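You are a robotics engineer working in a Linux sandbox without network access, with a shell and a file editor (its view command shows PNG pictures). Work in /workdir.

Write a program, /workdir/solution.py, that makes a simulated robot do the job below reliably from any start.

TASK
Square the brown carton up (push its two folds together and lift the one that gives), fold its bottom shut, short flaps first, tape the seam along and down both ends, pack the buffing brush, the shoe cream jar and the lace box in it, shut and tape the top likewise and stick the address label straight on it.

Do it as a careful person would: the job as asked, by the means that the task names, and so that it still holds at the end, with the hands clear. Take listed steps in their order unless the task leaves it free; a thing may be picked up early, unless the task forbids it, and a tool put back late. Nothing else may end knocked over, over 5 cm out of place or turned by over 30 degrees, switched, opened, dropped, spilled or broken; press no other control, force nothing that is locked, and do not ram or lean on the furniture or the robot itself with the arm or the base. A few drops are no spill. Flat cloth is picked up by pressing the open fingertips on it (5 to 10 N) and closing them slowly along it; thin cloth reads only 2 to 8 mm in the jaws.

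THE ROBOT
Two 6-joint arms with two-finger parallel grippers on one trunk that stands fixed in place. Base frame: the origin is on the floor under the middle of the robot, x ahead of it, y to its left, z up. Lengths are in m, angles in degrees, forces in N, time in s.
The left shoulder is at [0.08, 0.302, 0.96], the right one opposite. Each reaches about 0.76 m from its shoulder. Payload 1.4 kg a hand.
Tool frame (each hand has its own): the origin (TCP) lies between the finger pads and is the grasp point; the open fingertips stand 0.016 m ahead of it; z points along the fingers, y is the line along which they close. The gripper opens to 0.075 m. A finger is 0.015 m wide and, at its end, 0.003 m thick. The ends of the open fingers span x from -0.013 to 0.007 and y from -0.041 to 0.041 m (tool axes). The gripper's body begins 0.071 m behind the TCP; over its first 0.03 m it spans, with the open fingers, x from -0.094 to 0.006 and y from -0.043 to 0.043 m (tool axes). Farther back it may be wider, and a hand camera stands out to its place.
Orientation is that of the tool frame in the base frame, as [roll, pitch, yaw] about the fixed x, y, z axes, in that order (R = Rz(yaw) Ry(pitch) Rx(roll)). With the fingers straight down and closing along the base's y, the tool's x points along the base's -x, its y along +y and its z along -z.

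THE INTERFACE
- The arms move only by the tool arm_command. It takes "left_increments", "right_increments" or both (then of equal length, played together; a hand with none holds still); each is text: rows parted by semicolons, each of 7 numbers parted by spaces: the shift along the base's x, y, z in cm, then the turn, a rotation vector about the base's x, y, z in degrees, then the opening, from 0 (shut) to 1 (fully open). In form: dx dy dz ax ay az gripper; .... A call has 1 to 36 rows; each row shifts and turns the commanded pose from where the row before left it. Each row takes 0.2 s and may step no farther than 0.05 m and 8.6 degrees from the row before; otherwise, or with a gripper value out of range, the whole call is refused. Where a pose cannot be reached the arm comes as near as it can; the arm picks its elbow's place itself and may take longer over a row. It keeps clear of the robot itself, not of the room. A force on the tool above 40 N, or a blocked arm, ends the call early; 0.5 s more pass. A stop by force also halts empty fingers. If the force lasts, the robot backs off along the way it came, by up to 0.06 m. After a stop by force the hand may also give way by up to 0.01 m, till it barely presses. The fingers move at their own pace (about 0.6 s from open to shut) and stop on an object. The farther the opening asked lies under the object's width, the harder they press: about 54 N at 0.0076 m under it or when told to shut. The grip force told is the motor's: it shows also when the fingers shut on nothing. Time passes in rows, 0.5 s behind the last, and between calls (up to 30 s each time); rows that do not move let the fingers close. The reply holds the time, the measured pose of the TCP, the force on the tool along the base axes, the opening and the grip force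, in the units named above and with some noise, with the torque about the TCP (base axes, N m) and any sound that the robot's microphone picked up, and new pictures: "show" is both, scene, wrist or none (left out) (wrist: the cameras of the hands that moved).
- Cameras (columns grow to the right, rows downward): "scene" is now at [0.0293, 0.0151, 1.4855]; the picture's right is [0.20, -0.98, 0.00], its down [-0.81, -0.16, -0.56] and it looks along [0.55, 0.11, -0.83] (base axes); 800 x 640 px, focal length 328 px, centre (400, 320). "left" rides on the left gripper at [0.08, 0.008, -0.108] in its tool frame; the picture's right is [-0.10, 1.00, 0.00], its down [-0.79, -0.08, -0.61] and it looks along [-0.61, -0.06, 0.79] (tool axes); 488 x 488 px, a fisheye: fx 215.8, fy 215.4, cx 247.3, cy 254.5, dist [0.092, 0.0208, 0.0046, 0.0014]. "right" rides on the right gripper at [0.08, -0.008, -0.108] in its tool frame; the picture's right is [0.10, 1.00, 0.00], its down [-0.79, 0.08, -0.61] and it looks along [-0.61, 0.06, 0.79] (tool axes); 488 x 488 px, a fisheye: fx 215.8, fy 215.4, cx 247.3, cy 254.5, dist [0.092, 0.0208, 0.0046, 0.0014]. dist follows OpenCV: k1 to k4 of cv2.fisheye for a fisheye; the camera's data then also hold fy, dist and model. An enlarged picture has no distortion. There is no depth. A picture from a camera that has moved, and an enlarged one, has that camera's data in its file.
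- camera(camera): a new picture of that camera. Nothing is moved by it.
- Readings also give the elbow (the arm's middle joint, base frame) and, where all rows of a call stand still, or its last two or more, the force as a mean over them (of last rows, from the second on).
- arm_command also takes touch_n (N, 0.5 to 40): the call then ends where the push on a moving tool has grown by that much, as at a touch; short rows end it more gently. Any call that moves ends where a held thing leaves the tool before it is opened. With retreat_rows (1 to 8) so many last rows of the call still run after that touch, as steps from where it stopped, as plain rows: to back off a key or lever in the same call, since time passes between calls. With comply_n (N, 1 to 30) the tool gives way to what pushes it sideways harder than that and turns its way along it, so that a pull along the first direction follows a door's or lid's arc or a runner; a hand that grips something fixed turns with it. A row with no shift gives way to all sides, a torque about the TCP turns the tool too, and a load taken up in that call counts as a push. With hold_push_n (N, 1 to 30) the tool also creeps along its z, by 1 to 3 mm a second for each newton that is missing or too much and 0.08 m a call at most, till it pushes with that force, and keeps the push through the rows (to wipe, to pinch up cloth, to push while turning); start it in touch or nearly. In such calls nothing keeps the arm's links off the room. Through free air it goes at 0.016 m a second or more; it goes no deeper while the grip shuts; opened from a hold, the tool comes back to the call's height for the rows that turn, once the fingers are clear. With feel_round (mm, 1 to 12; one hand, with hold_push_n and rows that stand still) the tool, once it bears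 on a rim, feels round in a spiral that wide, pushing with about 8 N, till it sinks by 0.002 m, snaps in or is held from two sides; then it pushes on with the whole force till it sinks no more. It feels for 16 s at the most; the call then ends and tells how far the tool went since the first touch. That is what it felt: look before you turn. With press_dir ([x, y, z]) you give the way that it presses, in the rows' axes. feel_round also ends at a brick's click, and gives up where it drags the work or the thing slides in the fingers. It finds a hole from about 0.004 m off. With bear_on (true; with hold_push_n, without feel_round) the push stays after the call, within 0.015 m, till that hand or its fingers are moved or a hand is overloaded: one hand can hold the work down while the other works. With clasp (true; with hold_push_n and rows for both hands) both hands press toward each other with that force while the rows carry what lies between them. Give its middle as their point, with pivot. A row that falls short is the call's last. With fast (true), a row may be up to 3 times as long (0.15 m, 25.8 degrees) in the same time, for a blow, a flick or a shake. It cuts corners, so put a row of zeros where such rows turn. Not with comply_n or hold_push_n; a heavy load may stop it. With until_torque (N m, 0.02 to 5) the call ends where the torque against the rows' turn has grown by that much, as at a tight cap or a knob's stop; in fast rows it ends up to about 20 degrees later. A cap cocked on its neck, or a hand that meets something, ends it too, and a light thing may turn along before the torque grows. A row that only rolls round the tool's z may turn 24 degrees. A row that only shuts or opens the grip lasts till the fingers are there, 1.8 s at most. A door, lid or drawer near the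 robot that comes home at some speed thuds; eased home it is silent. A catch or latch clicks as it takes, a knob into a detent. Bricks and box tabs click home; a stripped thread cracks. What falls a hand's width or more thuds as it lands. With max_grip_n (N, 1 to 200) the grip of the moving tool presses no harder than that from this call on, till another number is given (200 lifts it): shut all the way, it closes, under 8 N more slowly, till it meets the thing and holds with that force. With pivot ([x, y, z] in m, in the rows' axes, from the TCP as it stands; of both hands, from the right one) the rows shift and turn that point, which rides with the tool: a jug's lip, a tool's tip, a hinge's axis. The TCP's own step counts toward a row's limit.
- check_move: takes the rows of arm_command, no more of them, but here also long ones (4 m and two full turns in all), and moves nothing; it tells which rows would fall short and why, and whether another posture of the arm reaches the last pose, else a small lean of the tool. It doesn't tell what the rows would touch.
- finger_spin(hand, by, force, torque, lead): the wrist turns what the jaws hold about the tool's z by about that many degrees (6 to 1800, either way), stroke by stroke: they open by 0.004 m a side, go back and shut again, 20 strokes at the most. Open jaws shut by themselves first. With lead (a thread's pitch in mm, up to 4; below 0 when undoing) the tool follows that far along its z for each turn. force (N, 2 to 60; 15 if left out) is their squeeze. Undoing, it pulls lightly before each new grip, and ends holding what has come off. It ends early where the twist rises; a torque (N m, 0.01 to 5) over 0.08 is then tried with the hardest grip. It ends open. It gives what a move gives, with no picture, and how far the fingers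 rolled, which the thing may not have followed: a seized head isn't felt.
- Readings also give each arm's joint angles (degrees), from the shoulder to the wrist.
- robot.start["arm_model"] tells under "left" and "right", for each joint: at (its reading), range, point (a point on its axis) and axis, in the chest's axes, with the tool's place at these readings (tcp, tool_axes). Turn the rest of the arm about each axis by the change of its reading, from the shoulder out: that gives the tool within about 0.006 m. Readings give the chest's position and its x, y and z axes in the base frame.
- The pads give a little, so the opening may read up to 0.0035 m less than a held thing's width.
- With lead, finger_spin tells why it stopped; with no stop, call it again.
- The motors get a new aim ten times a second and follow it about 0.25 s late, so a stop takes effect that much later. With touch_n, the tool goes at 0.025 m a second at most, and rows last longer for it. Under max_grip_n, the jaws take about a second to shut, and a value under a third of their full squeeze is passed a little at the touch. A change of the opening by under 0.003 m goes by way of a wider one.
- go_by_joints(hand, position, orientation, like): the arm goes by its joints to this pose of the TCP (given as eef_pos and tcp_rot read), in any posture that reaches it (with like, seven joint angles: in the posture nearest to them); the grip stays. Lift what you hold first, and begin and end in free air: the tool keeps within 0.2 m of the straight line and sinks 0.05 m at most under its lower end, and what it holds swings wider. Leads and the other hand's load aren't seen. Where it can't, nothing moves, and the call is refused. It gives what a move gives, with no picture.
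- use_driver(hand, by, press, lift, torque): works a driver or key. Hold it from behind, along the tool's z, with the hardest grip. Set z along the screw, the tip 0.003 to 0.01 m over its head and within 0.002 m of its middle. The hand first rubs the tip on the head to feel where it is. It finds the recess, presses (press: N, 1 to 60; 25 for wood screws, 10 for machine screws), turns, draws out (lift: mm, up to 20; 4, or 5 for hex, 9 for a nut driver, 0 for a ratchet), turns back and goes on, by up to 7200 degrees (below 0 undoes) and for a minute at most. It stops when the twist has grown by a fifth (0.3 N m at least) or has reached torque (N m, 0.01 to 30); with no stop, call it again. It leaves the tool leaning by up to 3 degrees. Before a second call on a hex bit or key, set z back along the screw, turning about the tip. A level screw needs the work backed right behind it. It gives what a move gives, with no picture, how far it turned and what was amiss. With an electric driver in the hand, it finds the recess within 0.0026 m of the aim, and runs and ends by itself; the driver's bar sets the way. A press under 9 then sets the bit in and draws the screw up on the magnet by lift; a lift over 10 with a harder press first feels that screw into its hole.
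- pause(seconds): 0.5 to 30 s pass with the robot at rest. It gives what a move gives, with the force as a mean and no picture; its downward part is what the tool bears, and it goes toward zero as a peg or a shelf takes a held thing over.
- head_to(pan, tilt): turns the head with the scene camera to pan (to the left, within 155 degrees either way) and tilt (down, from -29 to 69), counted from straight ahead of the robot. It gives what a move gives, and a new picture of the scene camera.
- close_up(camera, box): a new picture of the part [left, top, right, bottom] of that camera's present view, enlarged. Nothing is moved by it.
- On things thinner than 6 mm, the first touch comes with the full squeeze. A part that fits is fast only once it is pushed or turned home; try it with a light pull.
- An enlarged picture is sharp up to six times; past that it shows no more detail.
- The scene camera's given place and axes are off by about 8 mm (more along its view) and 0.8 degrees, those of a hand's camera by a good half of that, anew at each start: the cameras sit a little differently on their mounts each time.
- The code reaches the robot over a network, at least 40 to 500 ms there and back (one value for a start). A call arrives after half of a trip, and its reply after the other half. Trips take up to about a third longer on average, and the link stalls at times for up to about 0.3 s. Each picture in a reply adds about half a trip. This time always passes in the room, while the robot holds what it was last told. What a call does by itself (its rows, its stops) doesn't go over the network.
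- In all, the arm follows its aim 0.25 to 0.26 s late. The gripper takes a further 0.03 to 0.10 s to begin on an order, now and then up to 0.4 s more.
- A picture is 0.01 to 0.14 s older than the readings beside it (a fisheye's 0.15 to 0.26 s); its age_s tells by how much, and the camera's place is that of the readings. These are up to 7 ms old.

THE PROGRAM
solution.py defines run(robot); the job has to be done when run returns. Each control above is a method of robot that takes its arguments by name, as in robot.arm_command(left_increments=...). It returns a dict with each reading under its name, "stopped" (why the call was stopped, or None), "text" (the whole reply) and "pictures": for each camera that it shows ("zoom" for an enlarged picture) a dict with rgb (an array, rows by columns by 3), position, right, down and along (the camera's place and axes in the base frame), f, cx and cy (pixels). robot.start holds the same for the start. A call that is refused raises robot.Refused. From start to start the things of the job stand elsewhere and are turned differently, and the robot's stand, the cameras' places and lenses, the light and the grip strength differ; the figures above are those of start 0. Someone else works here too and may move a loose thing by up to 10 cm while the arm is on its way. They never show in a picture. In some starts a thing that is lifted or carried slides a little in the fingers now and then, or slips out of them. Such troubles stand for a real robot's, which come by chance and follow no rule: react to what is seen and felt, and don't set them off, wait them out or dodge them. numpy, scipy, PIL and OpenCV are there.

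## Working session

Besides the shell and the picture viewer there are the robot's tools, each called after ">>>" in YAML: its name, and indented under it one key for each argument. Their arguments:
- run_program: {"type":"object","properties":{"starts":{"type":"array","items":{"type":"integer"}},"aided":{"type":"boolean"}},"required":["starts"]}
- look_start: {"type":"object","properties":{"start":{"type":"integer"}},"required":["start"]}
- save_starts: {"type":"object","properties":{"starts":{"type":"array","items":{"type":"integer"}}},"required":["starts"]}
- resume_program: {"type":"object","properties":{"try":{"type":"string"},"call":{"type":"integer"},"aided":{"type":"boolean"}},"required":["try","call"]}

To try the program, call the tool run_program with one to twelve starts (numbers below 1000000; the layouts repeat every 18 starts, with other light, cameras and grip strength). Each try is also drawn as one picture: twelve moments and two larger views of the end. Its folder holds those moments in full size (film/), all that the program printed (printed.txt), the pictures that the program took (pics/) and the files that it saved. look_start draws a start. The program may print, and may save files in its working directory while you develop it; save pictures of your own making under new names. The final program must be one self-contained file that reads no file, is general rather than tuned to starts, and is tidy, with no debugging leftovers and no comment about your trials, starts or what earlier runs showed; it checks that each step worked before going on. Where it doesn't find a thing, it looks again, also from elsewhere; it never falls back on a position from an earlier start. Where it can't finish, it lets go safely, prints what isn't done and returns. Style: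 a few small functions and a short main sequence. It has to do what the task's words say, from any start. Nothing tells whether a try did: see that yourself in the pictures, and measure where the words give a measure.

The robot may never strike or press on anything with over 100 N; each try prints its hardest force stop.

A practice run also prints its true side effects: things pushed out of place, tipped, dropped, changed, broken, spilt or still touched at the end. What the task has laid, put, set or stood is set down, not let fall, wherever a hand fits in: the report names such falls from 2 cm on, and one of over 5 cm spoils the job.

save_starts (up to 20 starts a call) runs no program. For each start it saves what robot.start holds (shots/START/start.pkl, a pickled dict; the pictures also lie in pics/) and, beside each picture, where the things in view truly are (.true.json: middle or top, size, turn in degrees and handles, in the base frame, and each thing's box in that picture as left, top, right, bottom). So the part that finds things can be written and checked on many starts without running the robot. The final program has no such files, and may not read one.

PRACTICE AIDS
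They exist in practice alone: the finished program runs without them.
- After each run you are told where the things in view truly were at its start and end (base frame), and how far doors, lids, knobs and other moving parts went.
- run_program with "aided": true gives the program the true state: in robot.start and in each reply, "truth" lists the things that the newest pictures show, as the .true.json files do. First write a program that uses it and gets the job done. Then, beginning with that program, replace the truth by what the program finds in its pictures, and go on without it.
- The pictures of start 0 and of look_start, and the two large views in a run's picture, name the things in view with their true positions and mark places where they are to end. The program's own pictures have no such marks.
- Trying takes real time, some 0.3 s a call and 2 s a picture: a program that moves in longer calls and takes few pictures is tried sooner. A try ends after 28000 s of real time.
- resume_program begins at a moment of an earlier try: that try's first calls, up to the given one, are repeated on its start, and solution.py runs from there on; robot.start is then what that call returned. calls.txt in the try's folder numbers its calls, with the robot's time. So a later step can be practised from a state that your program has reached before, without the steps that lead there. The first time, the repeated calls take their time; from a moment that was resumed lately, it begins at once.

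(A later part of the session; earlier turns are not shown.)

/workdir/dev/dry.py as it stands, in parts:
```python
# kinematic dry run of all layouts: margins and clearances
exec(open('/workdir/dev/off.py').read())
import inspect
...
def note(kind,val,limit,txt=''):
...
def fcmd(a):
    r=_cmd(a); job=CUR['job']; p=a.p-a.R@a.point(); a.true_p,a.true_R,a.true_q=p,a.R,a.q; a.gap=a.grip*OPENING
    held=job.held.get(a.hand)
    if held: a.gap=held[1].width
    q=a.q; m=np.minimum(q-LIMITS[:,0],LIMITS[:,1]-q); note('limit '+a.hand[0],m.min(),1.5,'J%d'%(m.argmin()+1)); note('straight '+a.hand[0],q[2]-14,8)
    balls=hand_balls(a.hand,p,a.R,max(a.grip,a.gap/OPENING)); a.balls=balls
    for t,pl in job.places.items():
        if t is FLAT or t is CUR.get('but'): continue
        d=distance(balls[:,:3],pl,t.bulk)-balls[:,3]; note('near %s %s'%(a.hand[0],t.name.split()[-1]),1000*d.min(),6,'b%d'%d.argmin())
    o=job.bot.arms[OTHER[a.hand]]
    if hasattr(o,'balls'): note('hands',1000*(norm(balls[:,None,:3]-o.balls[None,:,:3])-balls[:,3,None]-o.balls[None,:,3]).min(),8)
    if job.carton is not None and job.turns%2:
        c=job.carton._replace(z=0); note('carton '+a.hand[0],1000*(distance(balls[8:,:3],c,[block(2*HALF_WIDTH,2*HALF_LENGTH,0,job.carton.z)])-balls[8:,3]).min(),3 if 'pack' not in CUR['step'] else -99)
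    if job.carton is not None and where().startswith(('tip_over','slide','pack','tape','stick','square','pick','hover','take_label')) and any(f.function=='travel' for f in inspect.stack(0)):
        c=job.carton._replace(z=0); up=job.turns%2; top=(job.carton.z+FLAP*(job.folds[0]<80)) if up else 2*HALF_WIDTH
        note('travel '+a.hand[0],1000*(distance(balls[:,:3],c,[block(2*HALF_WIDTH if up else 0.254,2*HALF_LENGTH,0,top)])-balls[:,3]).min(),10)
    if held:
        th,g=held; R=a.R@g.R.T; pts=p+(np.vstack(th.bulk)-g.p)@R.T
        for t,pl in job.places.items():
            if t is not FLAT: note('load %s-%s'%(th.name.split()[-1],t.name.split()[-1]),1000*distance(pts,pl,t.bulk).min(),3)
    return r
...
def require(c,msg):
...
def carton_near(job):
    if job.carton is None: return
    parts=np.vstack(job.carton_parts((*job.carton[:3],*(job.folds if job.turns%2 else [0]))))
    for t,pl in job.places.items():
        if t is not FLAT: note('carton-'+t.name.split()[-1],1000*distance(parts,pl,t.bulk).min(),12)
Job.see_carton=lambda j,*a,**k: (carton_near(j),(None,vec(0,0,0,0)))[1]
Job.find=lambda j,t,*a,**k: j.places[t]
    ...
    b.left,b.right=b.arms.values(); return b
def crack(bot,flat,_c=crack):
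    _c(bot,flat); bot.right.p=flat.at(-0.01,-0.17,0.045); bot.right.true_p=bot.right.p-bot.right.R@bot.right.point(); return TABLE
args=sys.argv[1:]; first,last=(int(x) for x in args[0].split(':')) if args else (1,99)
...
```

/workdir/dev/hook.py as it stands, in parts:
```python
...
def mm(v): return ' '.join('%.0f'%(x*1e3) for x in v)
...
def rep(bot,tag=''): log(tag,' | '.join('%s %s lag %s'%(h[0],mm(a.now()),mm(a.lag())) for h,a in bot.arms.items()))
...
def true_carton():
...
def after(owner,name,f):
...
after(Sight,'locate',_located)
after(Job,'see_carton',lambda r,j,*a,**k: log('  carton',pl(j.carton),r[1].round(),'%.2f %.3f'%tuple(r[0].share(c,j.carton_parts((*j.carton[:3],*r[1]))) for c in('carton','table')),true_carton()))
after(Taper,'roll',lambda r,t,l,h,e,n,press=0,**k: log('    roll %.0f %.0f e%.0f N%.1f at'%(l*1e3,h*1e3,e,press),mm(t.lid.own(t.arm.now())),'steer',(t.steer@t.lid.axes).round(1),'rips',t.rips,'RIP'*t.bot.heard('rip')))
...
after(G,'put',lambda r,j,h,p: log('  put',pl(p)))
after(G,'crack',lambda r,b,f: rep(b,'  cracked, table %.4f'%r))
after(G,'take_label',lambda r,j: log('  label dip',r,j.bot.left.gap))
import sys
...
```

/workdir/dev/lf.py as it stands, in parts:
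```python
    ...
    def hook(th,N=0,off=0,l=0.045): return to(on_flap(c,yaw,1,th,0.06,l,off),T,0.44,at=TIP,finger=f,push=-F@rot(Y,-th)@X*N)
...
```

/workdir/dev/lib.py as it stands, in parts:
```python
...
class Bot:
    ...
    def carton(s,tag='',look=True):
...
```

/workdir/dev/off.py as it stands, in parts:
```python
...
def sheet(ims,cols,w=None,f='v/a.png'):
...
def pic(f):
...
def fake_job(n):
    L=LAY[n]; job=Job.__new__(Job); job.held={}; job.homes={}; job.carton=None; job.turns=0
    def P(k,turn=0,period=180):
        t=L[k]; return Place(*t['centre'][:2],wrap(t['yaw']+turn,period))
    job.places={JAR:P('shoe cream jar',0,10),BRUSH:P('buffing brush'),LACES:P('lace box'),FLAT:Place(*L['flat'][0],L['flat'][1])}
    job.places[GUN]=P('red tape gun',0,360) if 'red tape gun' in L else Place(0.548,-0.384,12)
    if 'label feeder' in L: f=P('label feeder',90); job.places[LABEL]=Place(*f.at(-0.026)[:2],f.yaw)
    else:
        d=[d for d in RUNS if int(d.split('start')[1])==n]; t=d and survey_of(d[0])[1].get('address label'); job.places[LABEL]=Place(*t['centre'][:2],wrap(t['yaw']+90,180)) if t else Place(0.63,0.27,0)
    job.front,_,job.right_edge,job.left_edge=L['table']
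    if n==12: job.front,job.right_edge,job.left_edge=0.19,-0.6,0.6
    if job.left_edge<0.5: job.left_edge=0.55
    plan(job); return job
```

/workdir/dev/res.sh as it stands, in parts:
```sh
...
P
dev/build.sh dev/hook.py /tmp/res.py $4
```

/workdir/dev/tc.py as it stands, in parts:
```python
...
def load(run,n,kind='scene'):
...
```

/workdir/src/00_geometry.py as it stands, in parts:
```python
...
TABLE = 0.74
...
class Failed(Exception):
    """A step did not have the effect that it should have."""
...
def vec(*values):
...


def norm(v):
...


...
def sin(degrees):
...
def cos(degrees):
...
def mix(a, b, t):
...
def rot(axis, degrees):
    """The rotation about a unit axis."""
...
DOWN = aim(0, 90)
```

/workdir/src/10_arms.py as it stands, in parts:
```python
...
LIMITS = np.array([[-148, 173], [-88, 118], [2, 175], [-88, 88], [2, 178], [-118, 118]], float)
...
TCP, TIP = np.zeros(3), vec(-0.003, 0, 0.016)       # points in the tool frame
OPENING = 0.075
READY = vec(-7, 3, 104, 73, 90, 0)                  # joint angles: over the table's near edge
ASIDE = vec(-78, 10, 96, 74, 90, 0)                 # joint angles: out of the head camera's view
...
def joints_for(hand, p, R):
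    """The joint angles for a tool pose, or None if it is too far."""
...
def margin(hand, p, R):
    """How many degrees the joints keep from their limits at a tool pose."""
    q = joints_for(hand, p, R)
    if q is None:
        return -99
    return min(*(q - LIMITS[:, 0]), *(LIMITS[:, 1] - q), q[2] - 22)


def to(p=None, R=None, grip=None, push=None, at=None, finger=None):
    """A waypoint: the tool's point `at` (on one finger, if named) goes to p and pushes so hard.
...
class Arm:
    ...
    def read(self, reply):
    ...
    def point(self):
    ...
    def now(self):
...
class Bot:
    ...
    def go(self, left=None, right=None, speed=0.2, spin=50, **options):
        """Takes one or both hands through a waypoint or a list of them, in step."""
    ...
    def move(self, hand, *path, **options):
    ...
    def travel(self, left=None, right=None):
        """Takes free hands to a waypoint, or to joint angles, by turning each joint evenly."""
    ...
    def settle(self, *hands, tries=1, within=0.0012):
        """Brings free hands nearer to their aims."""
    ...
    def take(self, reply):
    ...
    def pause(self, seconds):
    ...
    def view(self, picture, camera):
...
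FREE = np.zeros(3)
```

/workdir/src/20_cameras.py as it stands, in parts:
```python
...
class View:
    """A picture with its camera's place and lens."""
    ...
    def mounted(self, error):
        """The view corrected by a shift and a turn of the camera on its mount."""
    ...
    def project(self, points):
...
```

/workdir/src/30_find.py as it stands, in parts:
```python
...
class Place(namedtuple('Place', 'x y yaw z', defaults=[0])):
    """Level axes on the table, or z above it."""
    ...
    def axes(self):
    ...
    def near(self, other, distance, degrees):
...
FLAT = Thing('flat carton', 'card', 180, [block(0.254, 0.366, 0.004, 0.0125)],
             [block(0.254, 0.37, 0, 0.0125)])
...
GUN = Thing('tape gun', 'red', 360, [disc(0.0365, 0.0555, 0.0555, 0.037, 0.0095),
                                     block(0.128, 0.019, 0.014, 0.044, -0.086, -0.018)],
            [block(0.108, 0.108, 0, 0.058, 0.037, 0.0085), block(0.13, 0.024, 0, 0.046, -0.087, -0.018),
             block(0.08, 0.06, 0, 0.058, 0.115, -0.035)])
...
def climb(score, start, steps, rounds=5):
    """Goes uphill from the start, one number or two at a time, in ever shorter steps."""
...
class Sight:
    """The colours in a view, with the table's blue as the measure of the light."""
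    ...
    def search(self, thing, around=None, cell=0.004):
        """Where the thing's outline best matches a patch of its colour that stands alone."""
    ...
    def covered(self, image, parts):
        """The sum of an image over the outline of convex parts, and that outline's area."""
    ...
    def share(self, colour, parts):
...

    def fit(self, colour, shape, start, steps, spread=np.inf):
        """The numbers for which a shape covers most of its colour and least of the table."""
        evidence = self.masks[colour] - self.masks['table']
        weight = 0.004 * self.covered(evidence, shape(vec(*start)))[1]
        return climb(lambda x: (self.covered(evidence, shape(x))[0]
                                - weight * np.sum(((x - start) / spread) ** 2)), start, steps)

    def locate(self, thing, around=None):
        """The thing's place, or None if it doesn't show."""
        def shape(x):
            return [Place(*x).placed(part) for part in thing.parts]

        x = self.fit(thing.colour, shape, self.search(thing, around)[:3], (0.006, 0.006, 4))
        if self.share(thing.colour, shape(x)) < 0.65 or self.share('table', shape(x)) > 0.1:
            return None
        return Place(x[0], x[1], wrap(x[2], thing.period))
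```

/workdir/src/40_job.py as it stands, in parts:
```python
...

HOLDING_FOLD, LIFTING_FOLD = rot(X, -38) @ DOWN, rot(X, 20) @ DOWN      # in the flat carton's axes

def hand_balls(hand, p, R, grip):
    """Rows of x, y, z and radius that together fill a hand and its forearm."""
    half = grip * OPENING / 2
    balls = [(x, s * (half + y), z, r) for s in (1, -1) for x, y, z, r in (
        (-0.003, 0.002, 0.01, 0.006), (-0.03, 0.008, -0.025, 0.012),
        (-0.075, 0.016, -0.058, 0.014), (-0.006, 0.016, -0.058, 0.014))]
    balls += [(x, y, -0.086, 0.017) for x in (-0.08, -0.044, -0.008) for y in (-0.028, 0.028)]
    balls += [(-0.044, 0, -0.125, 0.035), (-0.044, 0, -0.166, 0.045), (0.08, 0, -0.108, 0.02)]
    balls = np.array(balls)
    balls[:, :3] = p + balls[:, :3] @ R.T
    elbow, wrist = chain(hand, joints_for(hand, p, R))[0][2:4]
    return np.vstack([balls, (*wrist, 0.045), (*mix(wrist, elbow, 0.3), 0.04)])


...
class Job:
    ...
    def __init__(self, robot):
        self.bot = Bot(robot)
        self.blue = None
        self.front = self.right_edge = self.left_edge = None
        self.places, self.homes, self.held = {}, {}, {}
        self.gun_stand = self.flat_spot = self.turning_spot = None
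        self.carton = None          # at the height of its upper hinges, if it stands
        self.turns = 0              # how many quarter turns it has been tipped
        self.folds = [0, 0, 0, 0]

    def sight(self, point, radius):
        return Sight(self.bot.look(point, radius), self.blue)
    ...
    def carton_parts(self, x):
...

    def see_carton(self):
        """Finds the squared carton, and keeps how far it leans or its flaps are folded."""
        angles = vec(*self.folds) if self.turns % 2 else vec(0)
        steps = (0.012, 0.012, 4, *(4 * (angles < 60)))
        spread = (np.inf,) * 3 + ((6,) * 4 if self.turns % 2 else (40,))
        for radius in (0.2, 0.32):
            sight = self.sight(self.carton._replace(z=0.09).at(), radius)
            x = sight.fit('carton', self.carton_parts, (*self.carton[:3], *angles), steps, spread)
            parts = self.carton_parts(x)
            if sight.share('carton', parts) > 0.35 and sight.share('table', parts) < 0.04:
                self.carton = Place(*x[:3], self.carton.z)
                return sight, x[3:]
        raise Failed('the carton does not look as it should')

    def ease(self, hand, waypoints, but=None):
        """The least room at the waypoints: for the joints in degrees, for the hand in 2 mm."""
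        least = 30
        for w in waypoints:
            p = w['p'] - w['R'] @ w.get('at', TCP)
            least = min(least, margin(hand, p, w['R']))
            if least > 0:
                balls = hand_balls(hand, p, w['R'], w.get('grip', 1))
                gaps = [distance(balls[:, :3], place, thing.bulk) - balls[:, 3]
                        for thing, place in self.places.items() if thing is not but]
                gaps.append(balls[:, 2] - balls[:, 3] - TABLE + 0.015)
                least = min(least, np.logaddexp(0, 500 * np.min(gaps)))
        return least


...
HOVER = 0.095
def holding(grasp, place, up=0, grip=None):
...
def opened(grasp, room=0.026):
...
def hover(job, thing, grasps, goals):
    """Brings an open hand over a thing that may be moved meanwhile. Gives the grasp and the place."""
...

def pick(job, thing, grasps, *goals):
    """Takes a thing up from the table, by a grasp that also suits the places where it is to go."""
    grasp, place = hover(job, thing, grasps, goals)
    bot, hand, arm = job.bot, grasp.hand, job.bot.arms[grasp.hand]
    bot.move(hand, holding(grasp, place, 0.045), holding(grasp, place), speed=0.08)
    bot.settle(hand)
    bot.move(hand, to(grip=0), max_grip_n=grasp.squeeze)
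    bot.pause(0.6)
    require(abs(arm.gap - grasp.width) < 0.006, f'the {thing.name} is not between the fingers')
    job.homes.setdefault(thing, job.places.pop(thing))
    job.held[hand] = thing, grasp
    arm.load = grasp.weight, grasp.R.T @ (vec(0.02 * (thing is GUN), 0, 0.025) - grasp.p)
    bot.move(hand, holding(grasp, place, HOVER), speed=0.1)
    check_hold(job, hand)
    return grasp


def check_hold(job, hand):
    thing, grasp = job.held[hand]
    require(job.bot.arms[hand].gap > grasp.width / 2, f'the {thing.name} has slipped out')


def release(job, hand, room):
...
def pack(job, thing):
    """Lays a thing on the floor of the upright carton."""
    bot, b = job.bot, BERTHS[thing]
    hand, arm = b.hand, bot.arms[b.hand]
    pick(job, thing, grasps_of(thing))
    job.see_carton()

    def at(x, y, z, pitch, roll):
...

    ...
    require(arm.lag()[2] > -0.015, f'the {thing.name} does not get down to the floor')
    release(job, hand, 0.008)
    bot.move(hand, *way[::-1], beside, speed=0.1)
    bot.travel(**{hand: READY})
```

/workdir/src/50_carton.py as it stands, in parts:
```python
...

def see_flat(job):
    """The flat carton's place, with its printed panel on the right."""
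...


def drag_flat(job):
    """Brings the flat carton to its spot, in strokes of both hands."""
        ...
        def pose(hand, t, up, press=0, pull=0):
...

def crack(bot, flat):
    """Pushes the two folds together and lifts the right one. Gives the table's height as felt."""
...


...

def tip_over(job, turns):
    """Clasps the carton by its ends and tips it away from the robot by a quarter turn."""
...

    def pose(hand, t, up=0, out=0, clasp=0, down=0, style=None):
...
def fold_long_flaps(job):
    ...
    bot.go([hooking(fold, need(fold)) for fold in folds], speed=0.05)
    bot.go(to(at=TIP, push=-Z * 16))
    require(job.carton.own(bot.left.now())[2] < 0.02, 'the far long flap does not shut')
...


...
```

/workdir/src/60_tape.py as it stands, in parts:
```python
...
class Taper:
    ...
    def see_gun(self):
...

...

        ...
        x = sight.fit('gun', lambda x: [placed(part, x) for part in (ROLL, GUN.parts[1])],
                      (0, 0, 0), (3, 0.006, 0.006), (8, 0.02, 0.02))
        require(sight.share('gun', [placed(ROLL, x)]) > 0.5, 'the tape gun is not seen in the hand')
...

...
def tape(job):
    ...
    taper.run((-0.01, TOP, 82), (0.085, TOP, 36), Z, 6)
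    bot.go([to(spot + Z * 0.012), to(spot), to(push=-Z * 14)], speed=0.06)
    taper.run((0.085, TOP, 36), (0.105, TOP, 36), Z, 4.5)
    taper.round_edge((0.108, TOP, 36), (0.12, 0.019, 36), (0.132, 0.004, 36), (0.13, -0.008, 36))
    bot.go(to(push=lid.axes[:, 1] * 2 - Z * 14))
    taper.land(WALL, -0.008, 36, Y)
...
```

```bash
cd /workdir; python3 - <<'E'
s=open('src/10_arms.py').read()
s=s.replace('''    """How many degrees the joints keep from their limits at a tool pose."""
    q = joints_for(hand, p, R)
    if q is None:
        return -99
    return min(*(q - LIMITS[:, 0]), *(LIMITS[:, 1] - q), q[2] - 22)
''','''    """The least room at a tool pose: for the joints in degrees, for the camera in 2 mm."""
    q = joints_for(hand, p, R)
    if q is None:
        return -99
    x, _, z = p + R @ CAMERA - CHEST_CORNER
    return min(*(q - LIMITS[:, 0]), *(LIMITS[:, 1] - q), q[2] - 22, 500 * max(x, z))
''')
s=s.replace("OPENING = 0.075\n","CAMERA, CHEST_CORNER = vec(0.08, 0, -0.108), vec(0.19, 0, 0.865)\nOPENING = 0.075\n")
open('src/10_arms.py','w').write(s)

s=open('src/30_find.py').read()
s=s.replace('''    def fit(self, colour, shape, start, steps, spread=np.inf):
        """The numbers for which a shape covers most of its colour and least of the table."""
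        evidence = self.masks[colour] - self.masks['table']
        weight = 0.004 * self.covered(evidence, shape(vec(*start)))[1]
        return climb(lambda x: (self.covered(evidence, shape(x))[0]
                                - weight * np.sum(((x - start) / spread) ** 2)), start, steps)
''','''    def spill(self, colour, parts):
        """The share of a colour in a band round the outline of the parts."""
        middle = np.vstack(parts).mean(0)
        outer, inner = (self.covered(self.masks[colour], [mix(middle, part, scale) for part in parts])
                        for scale in (1.3, 1.08))
        return (outer[0] - inner[0]) / max(outer[1] - inner[1], 1)

    def fit(self, colour, shape, start, steps, spread=np.inf):
        """The numbers for which a shape covers most of its colour and least of the table."""
        evidence = self.masks[colour] - self.masks['table']
        weight = 0.004 * self.covered(evidence, shape(vec(*start)))[1]
        return climb(lambda x: (self.covered(evidence, shape(x))[0]
                                - weight * np.sum(((x - start) / spread) ** 2)), start, steps)
''')
open('src/30_find.py','w').write(s)

s=open('src/40_job.py').read()
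s=s.replace("(0.08, 0, -0.108, 0.02)]","(*CAMERA, 0.02)]")
s=s.replace("HOLDING_FOLD, LIFTING_FOLD = rot(X, -38) @ DOWN","HOLDING_FOLD, LIFTING_FOLD = rot(X, -28) @ DOWN")
s=s.replace("        self.folds = [0, 0, 0, 0]\n\n    def sight","        self.lean, self.folds = -88, [0, 0, 0, 0]\n\n    def sight")
old=s[s.index("    def see_carton(self):"):s.index("    def ease(self")]
new='''    def see_carton(self):
        """Finds the carton anew. Gives the sight, and how far it leans or its flaps are folded."""
        angles = vec(*self.folds) if self.turns % 2 else vec(self.lean)
        steps = (0.012, 0.012, 4, *(4 * (angles < 60)))
        spread = (np.inf, np.inf, 8, *((6,) * 4 if self.turns % 2 else (40,)))
        for radius in (0.2, 0.32):
            sight = self.sight(self.carton._replace(z=0.09).at(), radius)
            x = sight.fit('carton', self.carton_parts, (*self.carton[:3], *angles), steps, spread)
            parts = self.carton_parts(x)
            if (sight.share('carton', parts) > 0.35 and sight.share('table', parts) < 0.05
                    and sight.spill('carton', parts) < 0.25):
                self.carton = Place(*x[:3], self.carton.z)
                return sight, x[3:]
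        raise Failed('the carton does not look as it should')

'''
s=s.replace(old,new)
old=s[s.index("def pick(job"):s.index("def check_hold")]
new='''def take(job, thing, grasp, place):
    """Closes the hovering hand on a thing and lifts it."""
    bot, hand, arm = job.bot, grasp.hand, job.bot.arms[grasp.hand]
    bot.move(hand, holding(grasp, place, 0.045), holding(grasp, place), speed=0.08)
    bot.settle(hand)
    bot.move(hand, to(grip=0), max_grip_n=grasp.squeeze)
    bot.pause(0.6)
    require(abs(arm.gap - grasp.width) < 0.006, f'the {thing.name} is not between the fingers')
    job.homes.setdefault(thing, place)
    job.held[hand] = thing, grasp
    arm.load = grasp.weight, grasp.R.T @ (vec(0.02 * (thing is GUN), 0, 0.025) - grasp.p)
    bot.move(hand, holding(grasp, place, HOVER), speed=0.1)
    check_hold(job, hand)


def pick(job, thing, grasps, *goals):
    """Takes a thing up from the table, by a grasp that also suits the places where it is to go."""
    for _ in range(4):
        grasp, place = hover(job, thing, grasps, goals)
        try:
            return take(job, thing, grasp, place) or grasp
        except Failed as failure:
            print(f'Again, as {failure}.')
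            job.held.pop(grasp.hand, None)
            job.bot.arms[grasp.hand].load = None
            job.bot.move(grasp.hand, to(grip=opened(grasp)), max_grip_n=200)
            job.bot.move(grasp.hand, holding(grasp, place, HOVER))
    raise Failed(f'the {thing.name} cannot be picked up')


'''
s=s.replace(old,new)
s=s.replace("for thing, place in self.places.items() if thing is not but]","for thing, place in self.places.items() if thing is not but]")
s=s.replace("    release(job, hand, 0.008)\n","    del job.places[thing]\n    release(job, hand, 0.008)\n")
open('src/40_job.py','w').write(s)

s=open('src/50_carton.py').read()
old=s[s.index("def crack(bot"):s.index("def tip_over(")]
new='''def take_folds(bot, carton, angle):
    """Sets a finger against each outer fold of the carton, whose right wall has risen so far."""
    left, right, along = bot.left, bot.right, carton.axes[:, 1]
    out = 0.122 + 0.075 * cos(angle) + 0.0036 * sin(angle)
    held, lifted = carton.at(-0.01, out), carton.at(-0.01, -out, max(WALL_RISE * sin(angle) - 0.008, 0))
    bot.travel(to(held + Z * 0.1, carton.axes @ HOLDING_FOLD, 0, at=TIP),
               to(lifted + Z * 0.07, carton.axes @ LIFTING_FOLD, 1, at=TIP, finger=-1))
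    bot.go(to(held + Z * 0.025), to(lifted + Z * 0.02))
    bot.settle()
    bot.go(to(held - Z * 0.005), to(lifted - Z * 0.012 * (angle == 0)), speed=0.04)
    bot.go(to(left.now(), push=-Z * 6),
           to(vec(*lifted[:2], right.now()[2] + 0.0088 * (angle == 0))), speed=0.05)
    bot.settle('right', tries=3, within=0.0008)
    bot.go(right=to(right.p + along * 0.045), speed=0.03)
    require(angle or norm(left.now() - right.now()) > 0.35, 'the fingers do not catch the folds')


def crack(bot, along):
    """Pushes the two folds together and lifts the right one, which then gives."""
    left, right = bot.left, bot.right
    bot.go(to(left.now(), push=-Z * 6 - along * 18), to(right.now(), push=along * 24))
    span = norm(left.now() - right.now())
    bot.go(right=to(right.now() + Z * 0.045 + along * 0.006), speed=0.03)
    require(0.34 < norm(left.now() - right.now()) < span - 0.004, 'the carton does not open')


def swing(bot, along):
    """Raises the lifted wall upright, and well beyond so that it stays."""
    left, right = bot.left, bot.right
    start = np.degrees(np.arcsin(min((right.now()[2] - TABLE - 0.0045) / WALL_RISE, 1)))

    def out(angle):
        return sin(angle) * Z - cos(angle) * along

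    def arc(angle):
        inwards = np.interp(angle, (27, 40, 55, 70, 90), (14, 8, 6, 4, 2))
        return to(hinge + WALL_RISE * out(angle), push=3 * out(angle + 90) - inwards * out(angle))

    hinge = right.now() - WALL_RISE * out(start)
    bot.go(to(push=-Z * 6 - along * 8), arc(start), speed=0.05)
    bot.go(to(push=-Z * 6 - along * 4), [arc(angle) for angle in np.linspace(start, 90, 7)[1:]],
           speed=0.06)
    bot.go(right=to(right.p - Z * 0.024, push=along * 1.5 - Z * 4), speed=0.04)
    bot.go([to(left.now() + along * 0.02 + Z * 0.06, push=FREE), to(left.now() + along * 0.1 + Z * 0.19)],
           speed=0.1)
    top = right.now()
    beyond = [to(top + WALL_RISE * (out(angle) - Z) - along * back, push=-Z * 3) for angle, back in (
        (105, 0), (120, 0), (130, 0.025), (145, 0.06), (130, 0.06), (115, 0.06), (100, 0.06))]
    bot.go(right=beyond[:4], speed=0.06)
    bot.go(right=beyond[4:], speed=0.06)
    bot.go(right=to(right.p + Z * 0.05 - along * 0.03, push=FREE), speed=0.06)
    bot.go(right=to(right.p - along * 0.1))


def square_up(job):
    bot = job.bot
    if job.carton:
        job.lean = job.see_carton()[1][0]
    angle = (90 + job.lean) * (job.lean > -80)
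    start = job.carton if angle else drag_flat(job)
    job.carton = start
    take_folds(bot, start, angle)
    if angle < 20:
        crack(bot, start.axes[:, 1])
    job.carton, job.lean = Place(*start.at(y=0.05 * cos(angle))[:2], start.yaw), -20
    swing(bot, start.axes[:, 1])
    bot.travel(READY, READY)
    job.lean = job.see_carton()[1][0]
    require(abs(job.lean) < 12, 'the carton does not stay square')
    del job.places[FLAT]


'''
s=s.replace(old,new)
s=s.replace("def see_flat(job):","WALL_RISE = 0.15        # from the hinge of the flat carton's right wall to its fold\n\n\ndef see_flat(job):")
s=s.replace("bot.go(to(at=TIP, push=-Z * 16))","bot.go(to(at=TIP, push=-Z * 14))")
open('src/50_carton.py','w').write(s)
s=open('src/60_tape.py').read()
s=s.replace("to(push=-Z * 14)]","to(push=-Z * 12)]").replace("lid.axes[:, 1] * 2 - Z * 14","lid.axes[:, 1] * 1.5 - Z * 11.5")
open('src/60_tape.py','w').write(s)
s=open('dev/hook.py').read()
s=s.replace("after(G,'crack',lambda r,b,f: rep(b,'  cracked, table %.4f'%r))\n","")
s=s.replace("for c in('carton','table')),true_carton()))","for c in('carton','table')),'spill %.2f'%r[0].spill('carton',j.carton_parts((*j.carton[:3],*r[1]))),true_carton()))")
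open('dev/hook.py','w').write(s)
s=open('dev/dry.py').read()
s=s.replace("""def crack(bot,flat,_c=crack):
    _c(bot,flat); bot.right.p=flat.at(-0.01,-0.17,0.045); bot.right.true_p=bot.right.p-bot.right.R@bot.right.point(); return TABLE""","""def crack(bot,along,_c=crack):
    bot.right.p=bot.right.p-along*0.025; bot.right.true_p=bot.right.p-bot.right.R@bot.right.point(); _c(bot,along)""")
open('dev/dry.py','w').write(s)
s=open('dev/off.py').read()
s=s.replace("job.turns=0","job.turns=0; job.lean=-88; job.folds=[0]*4")
open('dev/off.py','w').write(s)
E
grep -n "job.places" src/40_job.py src/50_carton.py src/60_tape.py | head -40
```

```text
src/40_job.py:122:        job.places[thing] = sight.locate(thing)
src/40_job.py:137:        return (distance(balls[:, :3], job.places[LABEL], LABEL.bulk) - balls[:, 3]).min()
src/40_job.py:170:    return Sight(job.bot.look_from(hand)).locate(thing, job.places[thing])
src/40_job.py:177:        expected = job.places[thing]
src/40_job.py:185:            job.places[thing] = place
src/40_job.py:242:    job.places[thing] = place
src/40_job.py:286:    if place != job.places[thing]:
src/40_job.py:288:        gaps += [distance(outline, at, other.bulk) - 0.01 for other, at in job.places.items()
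src/40_job.py:295:    here = job.places[thing]
src/40_job.py:343:    del job.places[thing]
src/50_carton.py:114:    del job.places[FLAT]
```

```bash
cd /workdir; python3 - <<'E'
s=open('dev/dry.py').read()
s=s.replace("if t is FLAT or t is CUR.get('but'): continue","if t is FLAT or t is CUR.get('but') or t in [h[0] for h in job.held.values()]: continue")
s=s.replace("if t is not FLAT: note('load","if t is not FLAT and t is not th: note('load")
s=s.replace("if t is not FLAT: note('carton-'","if t is not FLAT and t not in [h[0] for h in job.held.values()]: note('carton-'")
s=s.replace("(carton_near(j),(None,vec(0,0,0,0)))[1]","(carton_near(j),(None,vec(0,0,0,0)))[1]")
open('dev/dry.py','w').write(s)
E
cat >> dev/off.py <<'E'
def num(f): return int(f.split('/')[-1].split('_')[0])
def pics(run,kind): return sorted(glob.glob('runs/%s/pics/*_%s.png'%(run,kind)),key=num)
def state(run): return pickle.load(open(sorted(glob.glob('runs/%s/state*.pkl'%run))[-1],'rb'))
def scene_sight(run,f):
    st=state(run); return Sight(View(pic(f)).mounted(st['mounts']['scene']),st['job']['blue'])
def draw(S,parts,col=(0,255,0),im=None):
    im=S.view.rgb.copy() if im is None else im
    for p in parts: cv2.polylines(im,[cv2.convexHull(np.int32(S.view.project(p)))],True,col,1)
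    return im
E
cat > dev/t2.py <<'E'
exec(open('dev/off.py').read())
ims=[]
for run,k,c in (('072_start14',-3,Place(0.397,-0.007,8)),('072_start3',-1,Place(0.39,0.008,2))):
  for f in pics(run,'zoom')[-2:]:
    S=scene_sight(run,f); job=fake_job(0); job.carton=c; im=None
    for lean,dy,col in ((0,0,(0,255,0)),(-20,0,(0,255,255)),(-45,-0.02,(255,255,0)),(-80,-0.05,(255,0,0))):
        x=S.fit('carton',job.carton_parts,(c.x,c.y+dy,c.yaw,lean),(0.012,0.012,4,4),(np.inf,np.inf,8,40)); P=job.carton_parts(x)
        print(run,f[-12:],lean,x.round(3),'%.2f %.3f spill %.2f'%(S.share('carton',P),S.share('table',P),S.spill('carton',P)),S.covered(S.masks['carton']-S.masks['table'],P)[0]); im=draw(S,P,col,im)
    ims.append(im)
sheet(ims,4,380)
E
python3 dev/t2.py
```

```text
072_start14 250_zoom.png 0 [ 0.322 -0.005  8.     4.   ] 0.78 0.024 spill 0.37 140687.0
072_start14 250_zoom.png -20 [  0.365  -0.      8.25  -52.75 ] 0.87 0.020 spill 0.00 185401.0
072_start14 250_zoom.png -45 [  0.371  -0.001   7.75  -55.75 ] 0.89 0.022 spill 0.00 185815.0
072_start14 250_zoom.png -80 [  0.39   -0.004   8.75  -68.25 ] 0.95 0.023 spill 0.00 186907.99999999997
072_start14 251_zoom.png 0 [ 0.311  0.014 14.     2.   ] 0.71 0.012 spill 0.19 130606.0
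072_start14 251_zoom.png -20 [  0.365  -0.      8.    -52.75 ] 0.87 0.020 spill 0.00 170299.00000000003
072_start14 251_zoom.png -45 [  0.371  -0.001   7.25  -56.   ] 0.89 0.022 spill 0.00 170733.0
072_start14 251_zoom.png -80 [  0.39   -0.004   9.    -68.5  ] 0.95 0.023 spill 0.00 171685.0
072_start3 196_zoom.png 0 [ 0.294 -0.005  3.5   -0.75 ] 0.64 0.006 spill 0.17 107382.0
072_start3 196_zoom.png -20 [  0.332  -0.027   1.5   -48.   ] 0.74 0.008 spill 0.02 136075.0
072_start3 196_zoom.png -45 [  0.33   -0.027   2.    -47.   ] 0.74 0.007 spill 0.02 135908.0
072_start3 196_zoom.png -80 [  0.391  -0.04    1.5   -84.25 ] 0.93 0.029 spill 0.00 137068.0
072_start3 221_zoom.png 0 [ 0.305 -0.026  8.25   4.25 ] 0.69 0.016 spill 0.21 132815.0
072_start3 221_zoom.png -20 [  0.34   -0.045   5.75  -44.   ] 0.74 0.027 spill 0.03 166332.0
072_start3 221_zoom.png -45 [  0.344  -0.045   5.5   -46.   ] 0.75 0.028 spill 0.03 166673.0
072_start3 221_zoom.png -80 [  0.406  -0.059   6.25  -84.   ] 0.95 0.023 spill 0.00 173547.0
```

View /workdir/v/a.png

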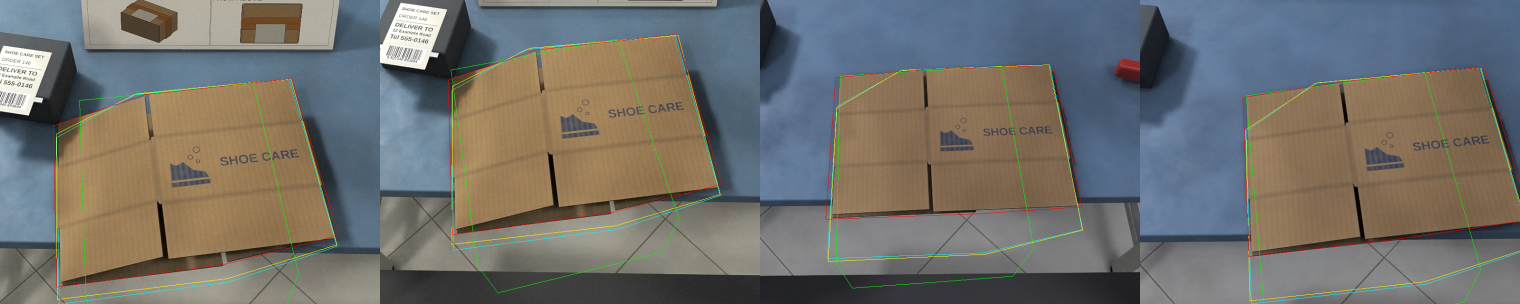

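```bash
cd /workdir; python3 - <<'E'
s=open('src/30_find.py').read()
old=s[s.index("    def fit(self, colour"):s.index("    def locate(self")]
new='''    def fit(self, colour, shape, starts, steps, spread=np.inf):
        """The numbers for which a shape covers most of its colour and least of the table."""
        evidence = self.masks[colour] - 0.2 - 0.6 * self.masks['table']
        weight = 0.004 * self.covered(evidence, shape(vec(*starts[0])))[1]

        def score(x, start=None):
            stray = 0 if start is None else np.sum(((x - start) / spread) ** 2)
            return self.covered(evidence, shape(x))[0] - weight * stray

        return max((climb(lambda x: score(x, start), start, steps) for start in starts), key=score)

'''
s=s.replace(old,new)
s=s.replace("self.fit(thing.colour, shape, self.search(thing, around)[:3], (0.006","self.fit(thing.colour, shape, [self.search(thing, around)[:3]], (0.006")
open('src/30_find.py','w').write(s)
s=open('src/60_tape.py').read()
s=s.replace("(0, 0, 0), (3, 0.006, 0.006)","[(0, 0, 0)], (3, 0.006, 0.006)")
open('src/60_tape.py','w').write(s)
s=open('src/40_job.py').read()
old=s[s.index("        angles = vec(*self.folds) if"):s.index("            parts = self.carton_parts(x)")]
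new='''        guesses = {0: ([0], [-45], [-80]), 2: ([0],)}.get(self.turns, [self.folds])
        starts = [(*self.carton[:3], *angles) for angles in guesses]
        steps = (0.012, 0.012, 4, *(4 * (vec(*guesses[0]) < 60)))
        spread = (np.inf, np.inf, 8, *((6,) * 4 if self.turns % 2 else (40,)))
        for radius in (0.2, 0.32):
            sight = self.sight(self.carton._replace(z=0.09).at(), radius)
            x = sight.fit('carton', self.carton_parts, starts, steps, spread)
'''
s=s.replace(old,new)
s=s.replace("self.lean, self.folds = -88, [0, 0, 0, 0]","self.folds = [0, 0, 0, 0]")
open('src/40_job.py','w').write(s)
s=open('src/50_carton.py').read()
old=s[s.index("def square_up(job):"):s.index("def tip_over(")]
new='''def square_up(job):
    bot = job.bot
    angle = 90 + job.see_carton()[1][0] if job.carton else 0
    if angle < 10:
        angle, job.carton = 0, drag_flat(job)
    along = job.carton.axes[:, 1]
    take_folds(bot, job.carton, angle)
    if angle < 20:
        crack(bot, along)
    swing(bot, along)
    bot.travel(READY, READY)
    job.carton = Place(*job.carton.at(y=0.05 * cos(angle))[:2], job.carton.yaw)
    require(abs(job.see_carton()[1][0]) < 14, 'the carton does not stay square')
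    del job.places[FLAT]


'''
s=s.replace(old,new)
open('src/50_carton.py','w').write(s)
E
cat > dev/t2.py <<'E'
exec(open('dev/off.py').read())
import re
ims=[]
def test(run,f,c,turns,folds=None):
    S=scene_sight(run,f); job=fake_job(0); job.carton=c; job.turns=turns; job.folds=folds; job.sight=lambda *a:S; t=time.time()
    try: r=job.see_carton()[1]; P=job.carton_parts((*job.carton[:3],*r)); print(f[-12:],np.round(job.carton,3),r,'%.2f %.3f spill %.2f'%(S.share('carton',P),S.share('table',P),S.spill('carton',P)),'%.1fs'%(time.time()-t)); ims.append(draw(S,P))
    except Failed: print(f,'failed'); ims.append(S.view.rgb)
test('072_start14',pics('072_start14','zoom')[-1],Place(0.397,-0.007,8),0)
test('072_start3',pics('072_start3','zoom')[-1],Place(0.39,0.008,2),0)
F=pics('072_start10','zoom')[-11:]
for f,(c,t,fo) in zip(F,[(Place(.355,0,10),0,0),(Place(.355,-.025,3),0,0),(Place(.36,-.045,0,.1765),1,[0]*4),(Place(.36,-.045,0,.1765),1,[0]*4),(Place(.36,-.045,0,.1765),1,[0,0,0,60]),(Place(.36,-.04,0,.1765),1,[0,0,60,60]),(Place(.36,-.04,0,.1765),1,[0,0,60,85]),(Place(.36,-.04,0,.1765),1,[0,0,85,85]),(Place(.45,-.11,42,.1765),1,[19,0,85,85]),(Place(.45,-.11,42,.1765),1,[90,19,85,85]),(Place(.45,-.11,42,.1765),1,[90]*4)]): test('072_start10',f,c,t,fo)
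sheet(ims,5,300)
E
python3 dev/t2.py; ls runs/072_start10/pics | grep zoom | tail -14 | tr '\n' ' '
```

```text
251_zoom.png [ 0.391 -0.004  9.     0.   ] [-69.] 0.95 0.023 spill 0.00 0.2s
221_zoom.png [ 0.406 -0.06   6.5    0.   ] [-84.75] 0.95 0.021 spill 0.00 0.3s
222_zoom.png [ 0.41  -0.048  6.     0.   ] [-18.5] 0.89 0.041 spill 0.06 0.2s
223_zoom.png [ 0.408 -0.048  3.75   0.   ] [-19.75] 0.89 0.045 spill 0.06 0.2s
228_zoom.png [ 0.358 -0.036  0.5    0.176] [ 0.75 -3.75  1.5   7.25] 0.92 0.028 spill 0.07 0.1s
234_zoom.png [ 0.362 -0.037 -1.     0.176] [ 0.5 -4.  10.   8. ] 0.93 0.028 spill 0.07 0.1s
244_zoom.png [ 0.368 -0.037  1.25   0.176] [ 0.75 -4.25  9.75 60.  ] 0.93 0.029 spill 0.07 0.1s
254_zoom.png [ 0.362 -0.038  1.     0.176] [ 1.25 -3.75 60.   60.  ] 0.91 0.010 spill 0.08 0.1s
266_zoom.png [ 0.476 -0.091  0.75   0.176] [ 1.25 -3.25 60.   85.  ] 0.57 0.008 spill 0.17 0.1s
277_zoom.png [ 0.479 -0.093  5.25   0.176] [ 2.   -0.25 85.   85.  ] 0.60 0.018 spill 0.14 0.1s
284_zoom.png [ 0.449 -0.118 47.25   0.176] [20.75  4.75 85.   85.  ] 0.65 0.024 spill 0.02 0.1s
296_zoom.png [ 0.449 -0.117 46.     0.176] [90.   25.25 85.   85.  ] 0.74 0.011 spill 0.03 0.1s
301_zoom.png [ 0.717 -0.254 63.5    0.176] [90. 90. 90. 90.] 0.49 0.003 spill 0.05 0.1s
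244_zoom.json 244_zoom.png 254_zoom.json 254_zoom.png 266_zoom.json 266_zoom.png 277_zoom.json 277_zoom.png 284_zoom.json 284_zoom.png 296_zoom.json 296_zoom.png 301_zoom.json 301_zoom.png 
```

```bash
cd /workdir; python3 - <<'E'
s=open('src/40_job.py').read()
s=s.replace("starts = [(*self.carton[:3], *angles) for angles in guesses]","starts = [(*self.carton[:2], self.carton.yaw + turn, *angles)\n                  for angles in guesses for turn in (0, -25, 25)]")
s=s.replace("spread = (np.inf, np.inf, 8, ","spread = (0.1, 0.1, 30, ")
s=s.replace("and sight.spill('carton', parts) < 0.25):","and sight.spill('carton', parts) < 0.25 and self.carton.near(Place(*x[:3]), 0.15, 60)):")
open('src/40_job.py','w').write(s)
E
sed -i "s/\[-11:\]/[-13:]/" dev/t2.py; python3 dev/t2.py; timeout 570 python3 dev/dry.py 1:99 2>&1 | cut -c1-250
```

```text
251_zoom.png [ 0.389 -0.004  8.5    0.   ] [-67.5] 0.95 0.024 spill 0.00 0.8s
221_zoom.png [ 0.406 -0.06   6.5    0.   ] [-84.75] 0.95 0.021 spill 0.00 1.0s
211_zoom.png [ 0.356 -0.025  3.25   0.   ] [-8.75] 0.96 0.015 spill 0.01 0.6s
212_zoom.png [ 0.356 -0.025  3.25   0.   ] [-8.75] 0.96 0.014 spill 0.01 0.6s
222_zoom.png [ 0.36  -0.046  0.25   0.176] [ 0.   -2.5  -0.5   1.75] 0.93 0.020 spill 0.07 0.4s
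223_zoom.png [ 0.36  -0.045  0.5    0.176] [ 0.5 -2.5 -1.   2. ] 0.93 0.021 spill 0.07 0.4s
228_zoom.png [ 0.359 -0.036 -0.75   0.176] [ 0.5  -3.25  1.25 60.  ] 0.92 0.026 spill 0.08 0.4s
234_zoom.png [ 0.361 -0.038 -0.75   0.176] [ 1.25 -4.5  60.   60.  ] 0.93 0.021 spill 0.07 0.4s
244_zoom.png [ 0.366 -0.038  1.25   0.176] [ 1.25 -5.5  60.   85.  ] 0.94 0.019 spill 0.07 0.3s
254_zoom.png [ 0.362 -0.038  1.     0.176] [ 1.25 -3.75 85.   85.  ] 0.91 0.010 spill 0.08 0.3s
266_zoom.png [ 0.451 -0.11  44.75   0.176] [21.  -0.5 85.  85. ] 0.68 0.008 spill 0.06 0.4s
277_zoom.png [ 0.45  -0.115 47.5    0.176] [90.   17.75 85.   85.  ] 0.81 0.010 spill 0.03 0.3s
284_zoom.png [ 0.449 -0.117 46.5    0.176] [90. 90. 90. 90.] 0.75 0.009 spill 0.03 0.3s
0 flat 400 -50 jar>(415 -360 -3) gun>(495 -459 -105) brush>(430 360 2) 5s 
1 flat 360 -50 jar>(385 -450 4) gun>(495 -480 -105) brush>(370 405 -30) box>(430 465 -26) 5s 
2 flat 361 -50 gun>(495 -480 -105) brush>(430 420 87) 4s 
3 flat 406 -50 jar>(430 -360 -4) gun>(495 -480 -105) brush>(400 390 -74) 5s 
4 flat 360 -50 gun>(495 -480 -105) brush>(310 360 3) 4s 
5 flat 430 -50 jar>(400 -405 3) gun>(495 -480 -105) brush>(430 450 24) 5s 
6 flat 400 -50 jar>(370 -360 -2) gun>(495 -480 -105) brush>(430 390 94) 5s 
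7 flat 360 -50 jar>(415 -390 -2) gun>(495 -480 -105) brush>(295 480 -11) box>(280 375 95) 5s 
8 flat 390 -50 jar>(415 -390 0) gun>(495 -480 -105) brush>(400 360 -14) 4s 
9 flat 360 -50 gun>(495 -480 -105) brush>(370 420 4) box>(490 390 67) 5s 
10 flat 360 -50 gun>(495 -480 -105) brush>(265 390 -94) 4s 
11 flat 360 -50 gun>(495 -480 -105) brush>(430 375 21) 4s 
12 flat 360 -80 jar>(385 -435 3) gun>(495 -480 -105) brush>(325 450 -20) 5s 
13 flat 360 -50 gun>(495 -480 -105) brush>(445 360 -8) box>(325 375 -106) 5s 
14 flat 403 -50 jar>(370 -480 4) gun>(495 -480 -105) brush>(400 390 -33) box>(520 390 -78) 6s 
15 flat 400 -50 jar>(430 -360 -2) gun>(495 -480 -105) 4s 
16 flat 360 -50 gun>(495 -480 -105) brush>(310 390 -104) 4s 
17 flat 360 -50 jar>(415 -390 1) gun>(495 -480 -105) brush>(340 390 -86) box>(430 405 83) 6s 
('tape the bottom', 'near r jar', 'take:198<pick') 3:5b1 15:4b1
('tape the bottom', 'near r jar', 'release:233<put') 3:4b1 15:3b1
('stand it bottom up', 'near l label', 'tip_over:136') 7:2b2
('stand it upright', 'near l label', 'tip_over:146') 10:5b10 11:5b10 14:3b8
('make room', 'near l label', 'take:198<pick') 12:3b3
('square the carton up', 'flat-label', 'drag_flat:23<square_up') 13:-6
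('stand it upright', 'near l label', 'tip_over:142') 14:6b8
('stand it upright', 'near l label', 'tip_over:145') 14:6b8
```

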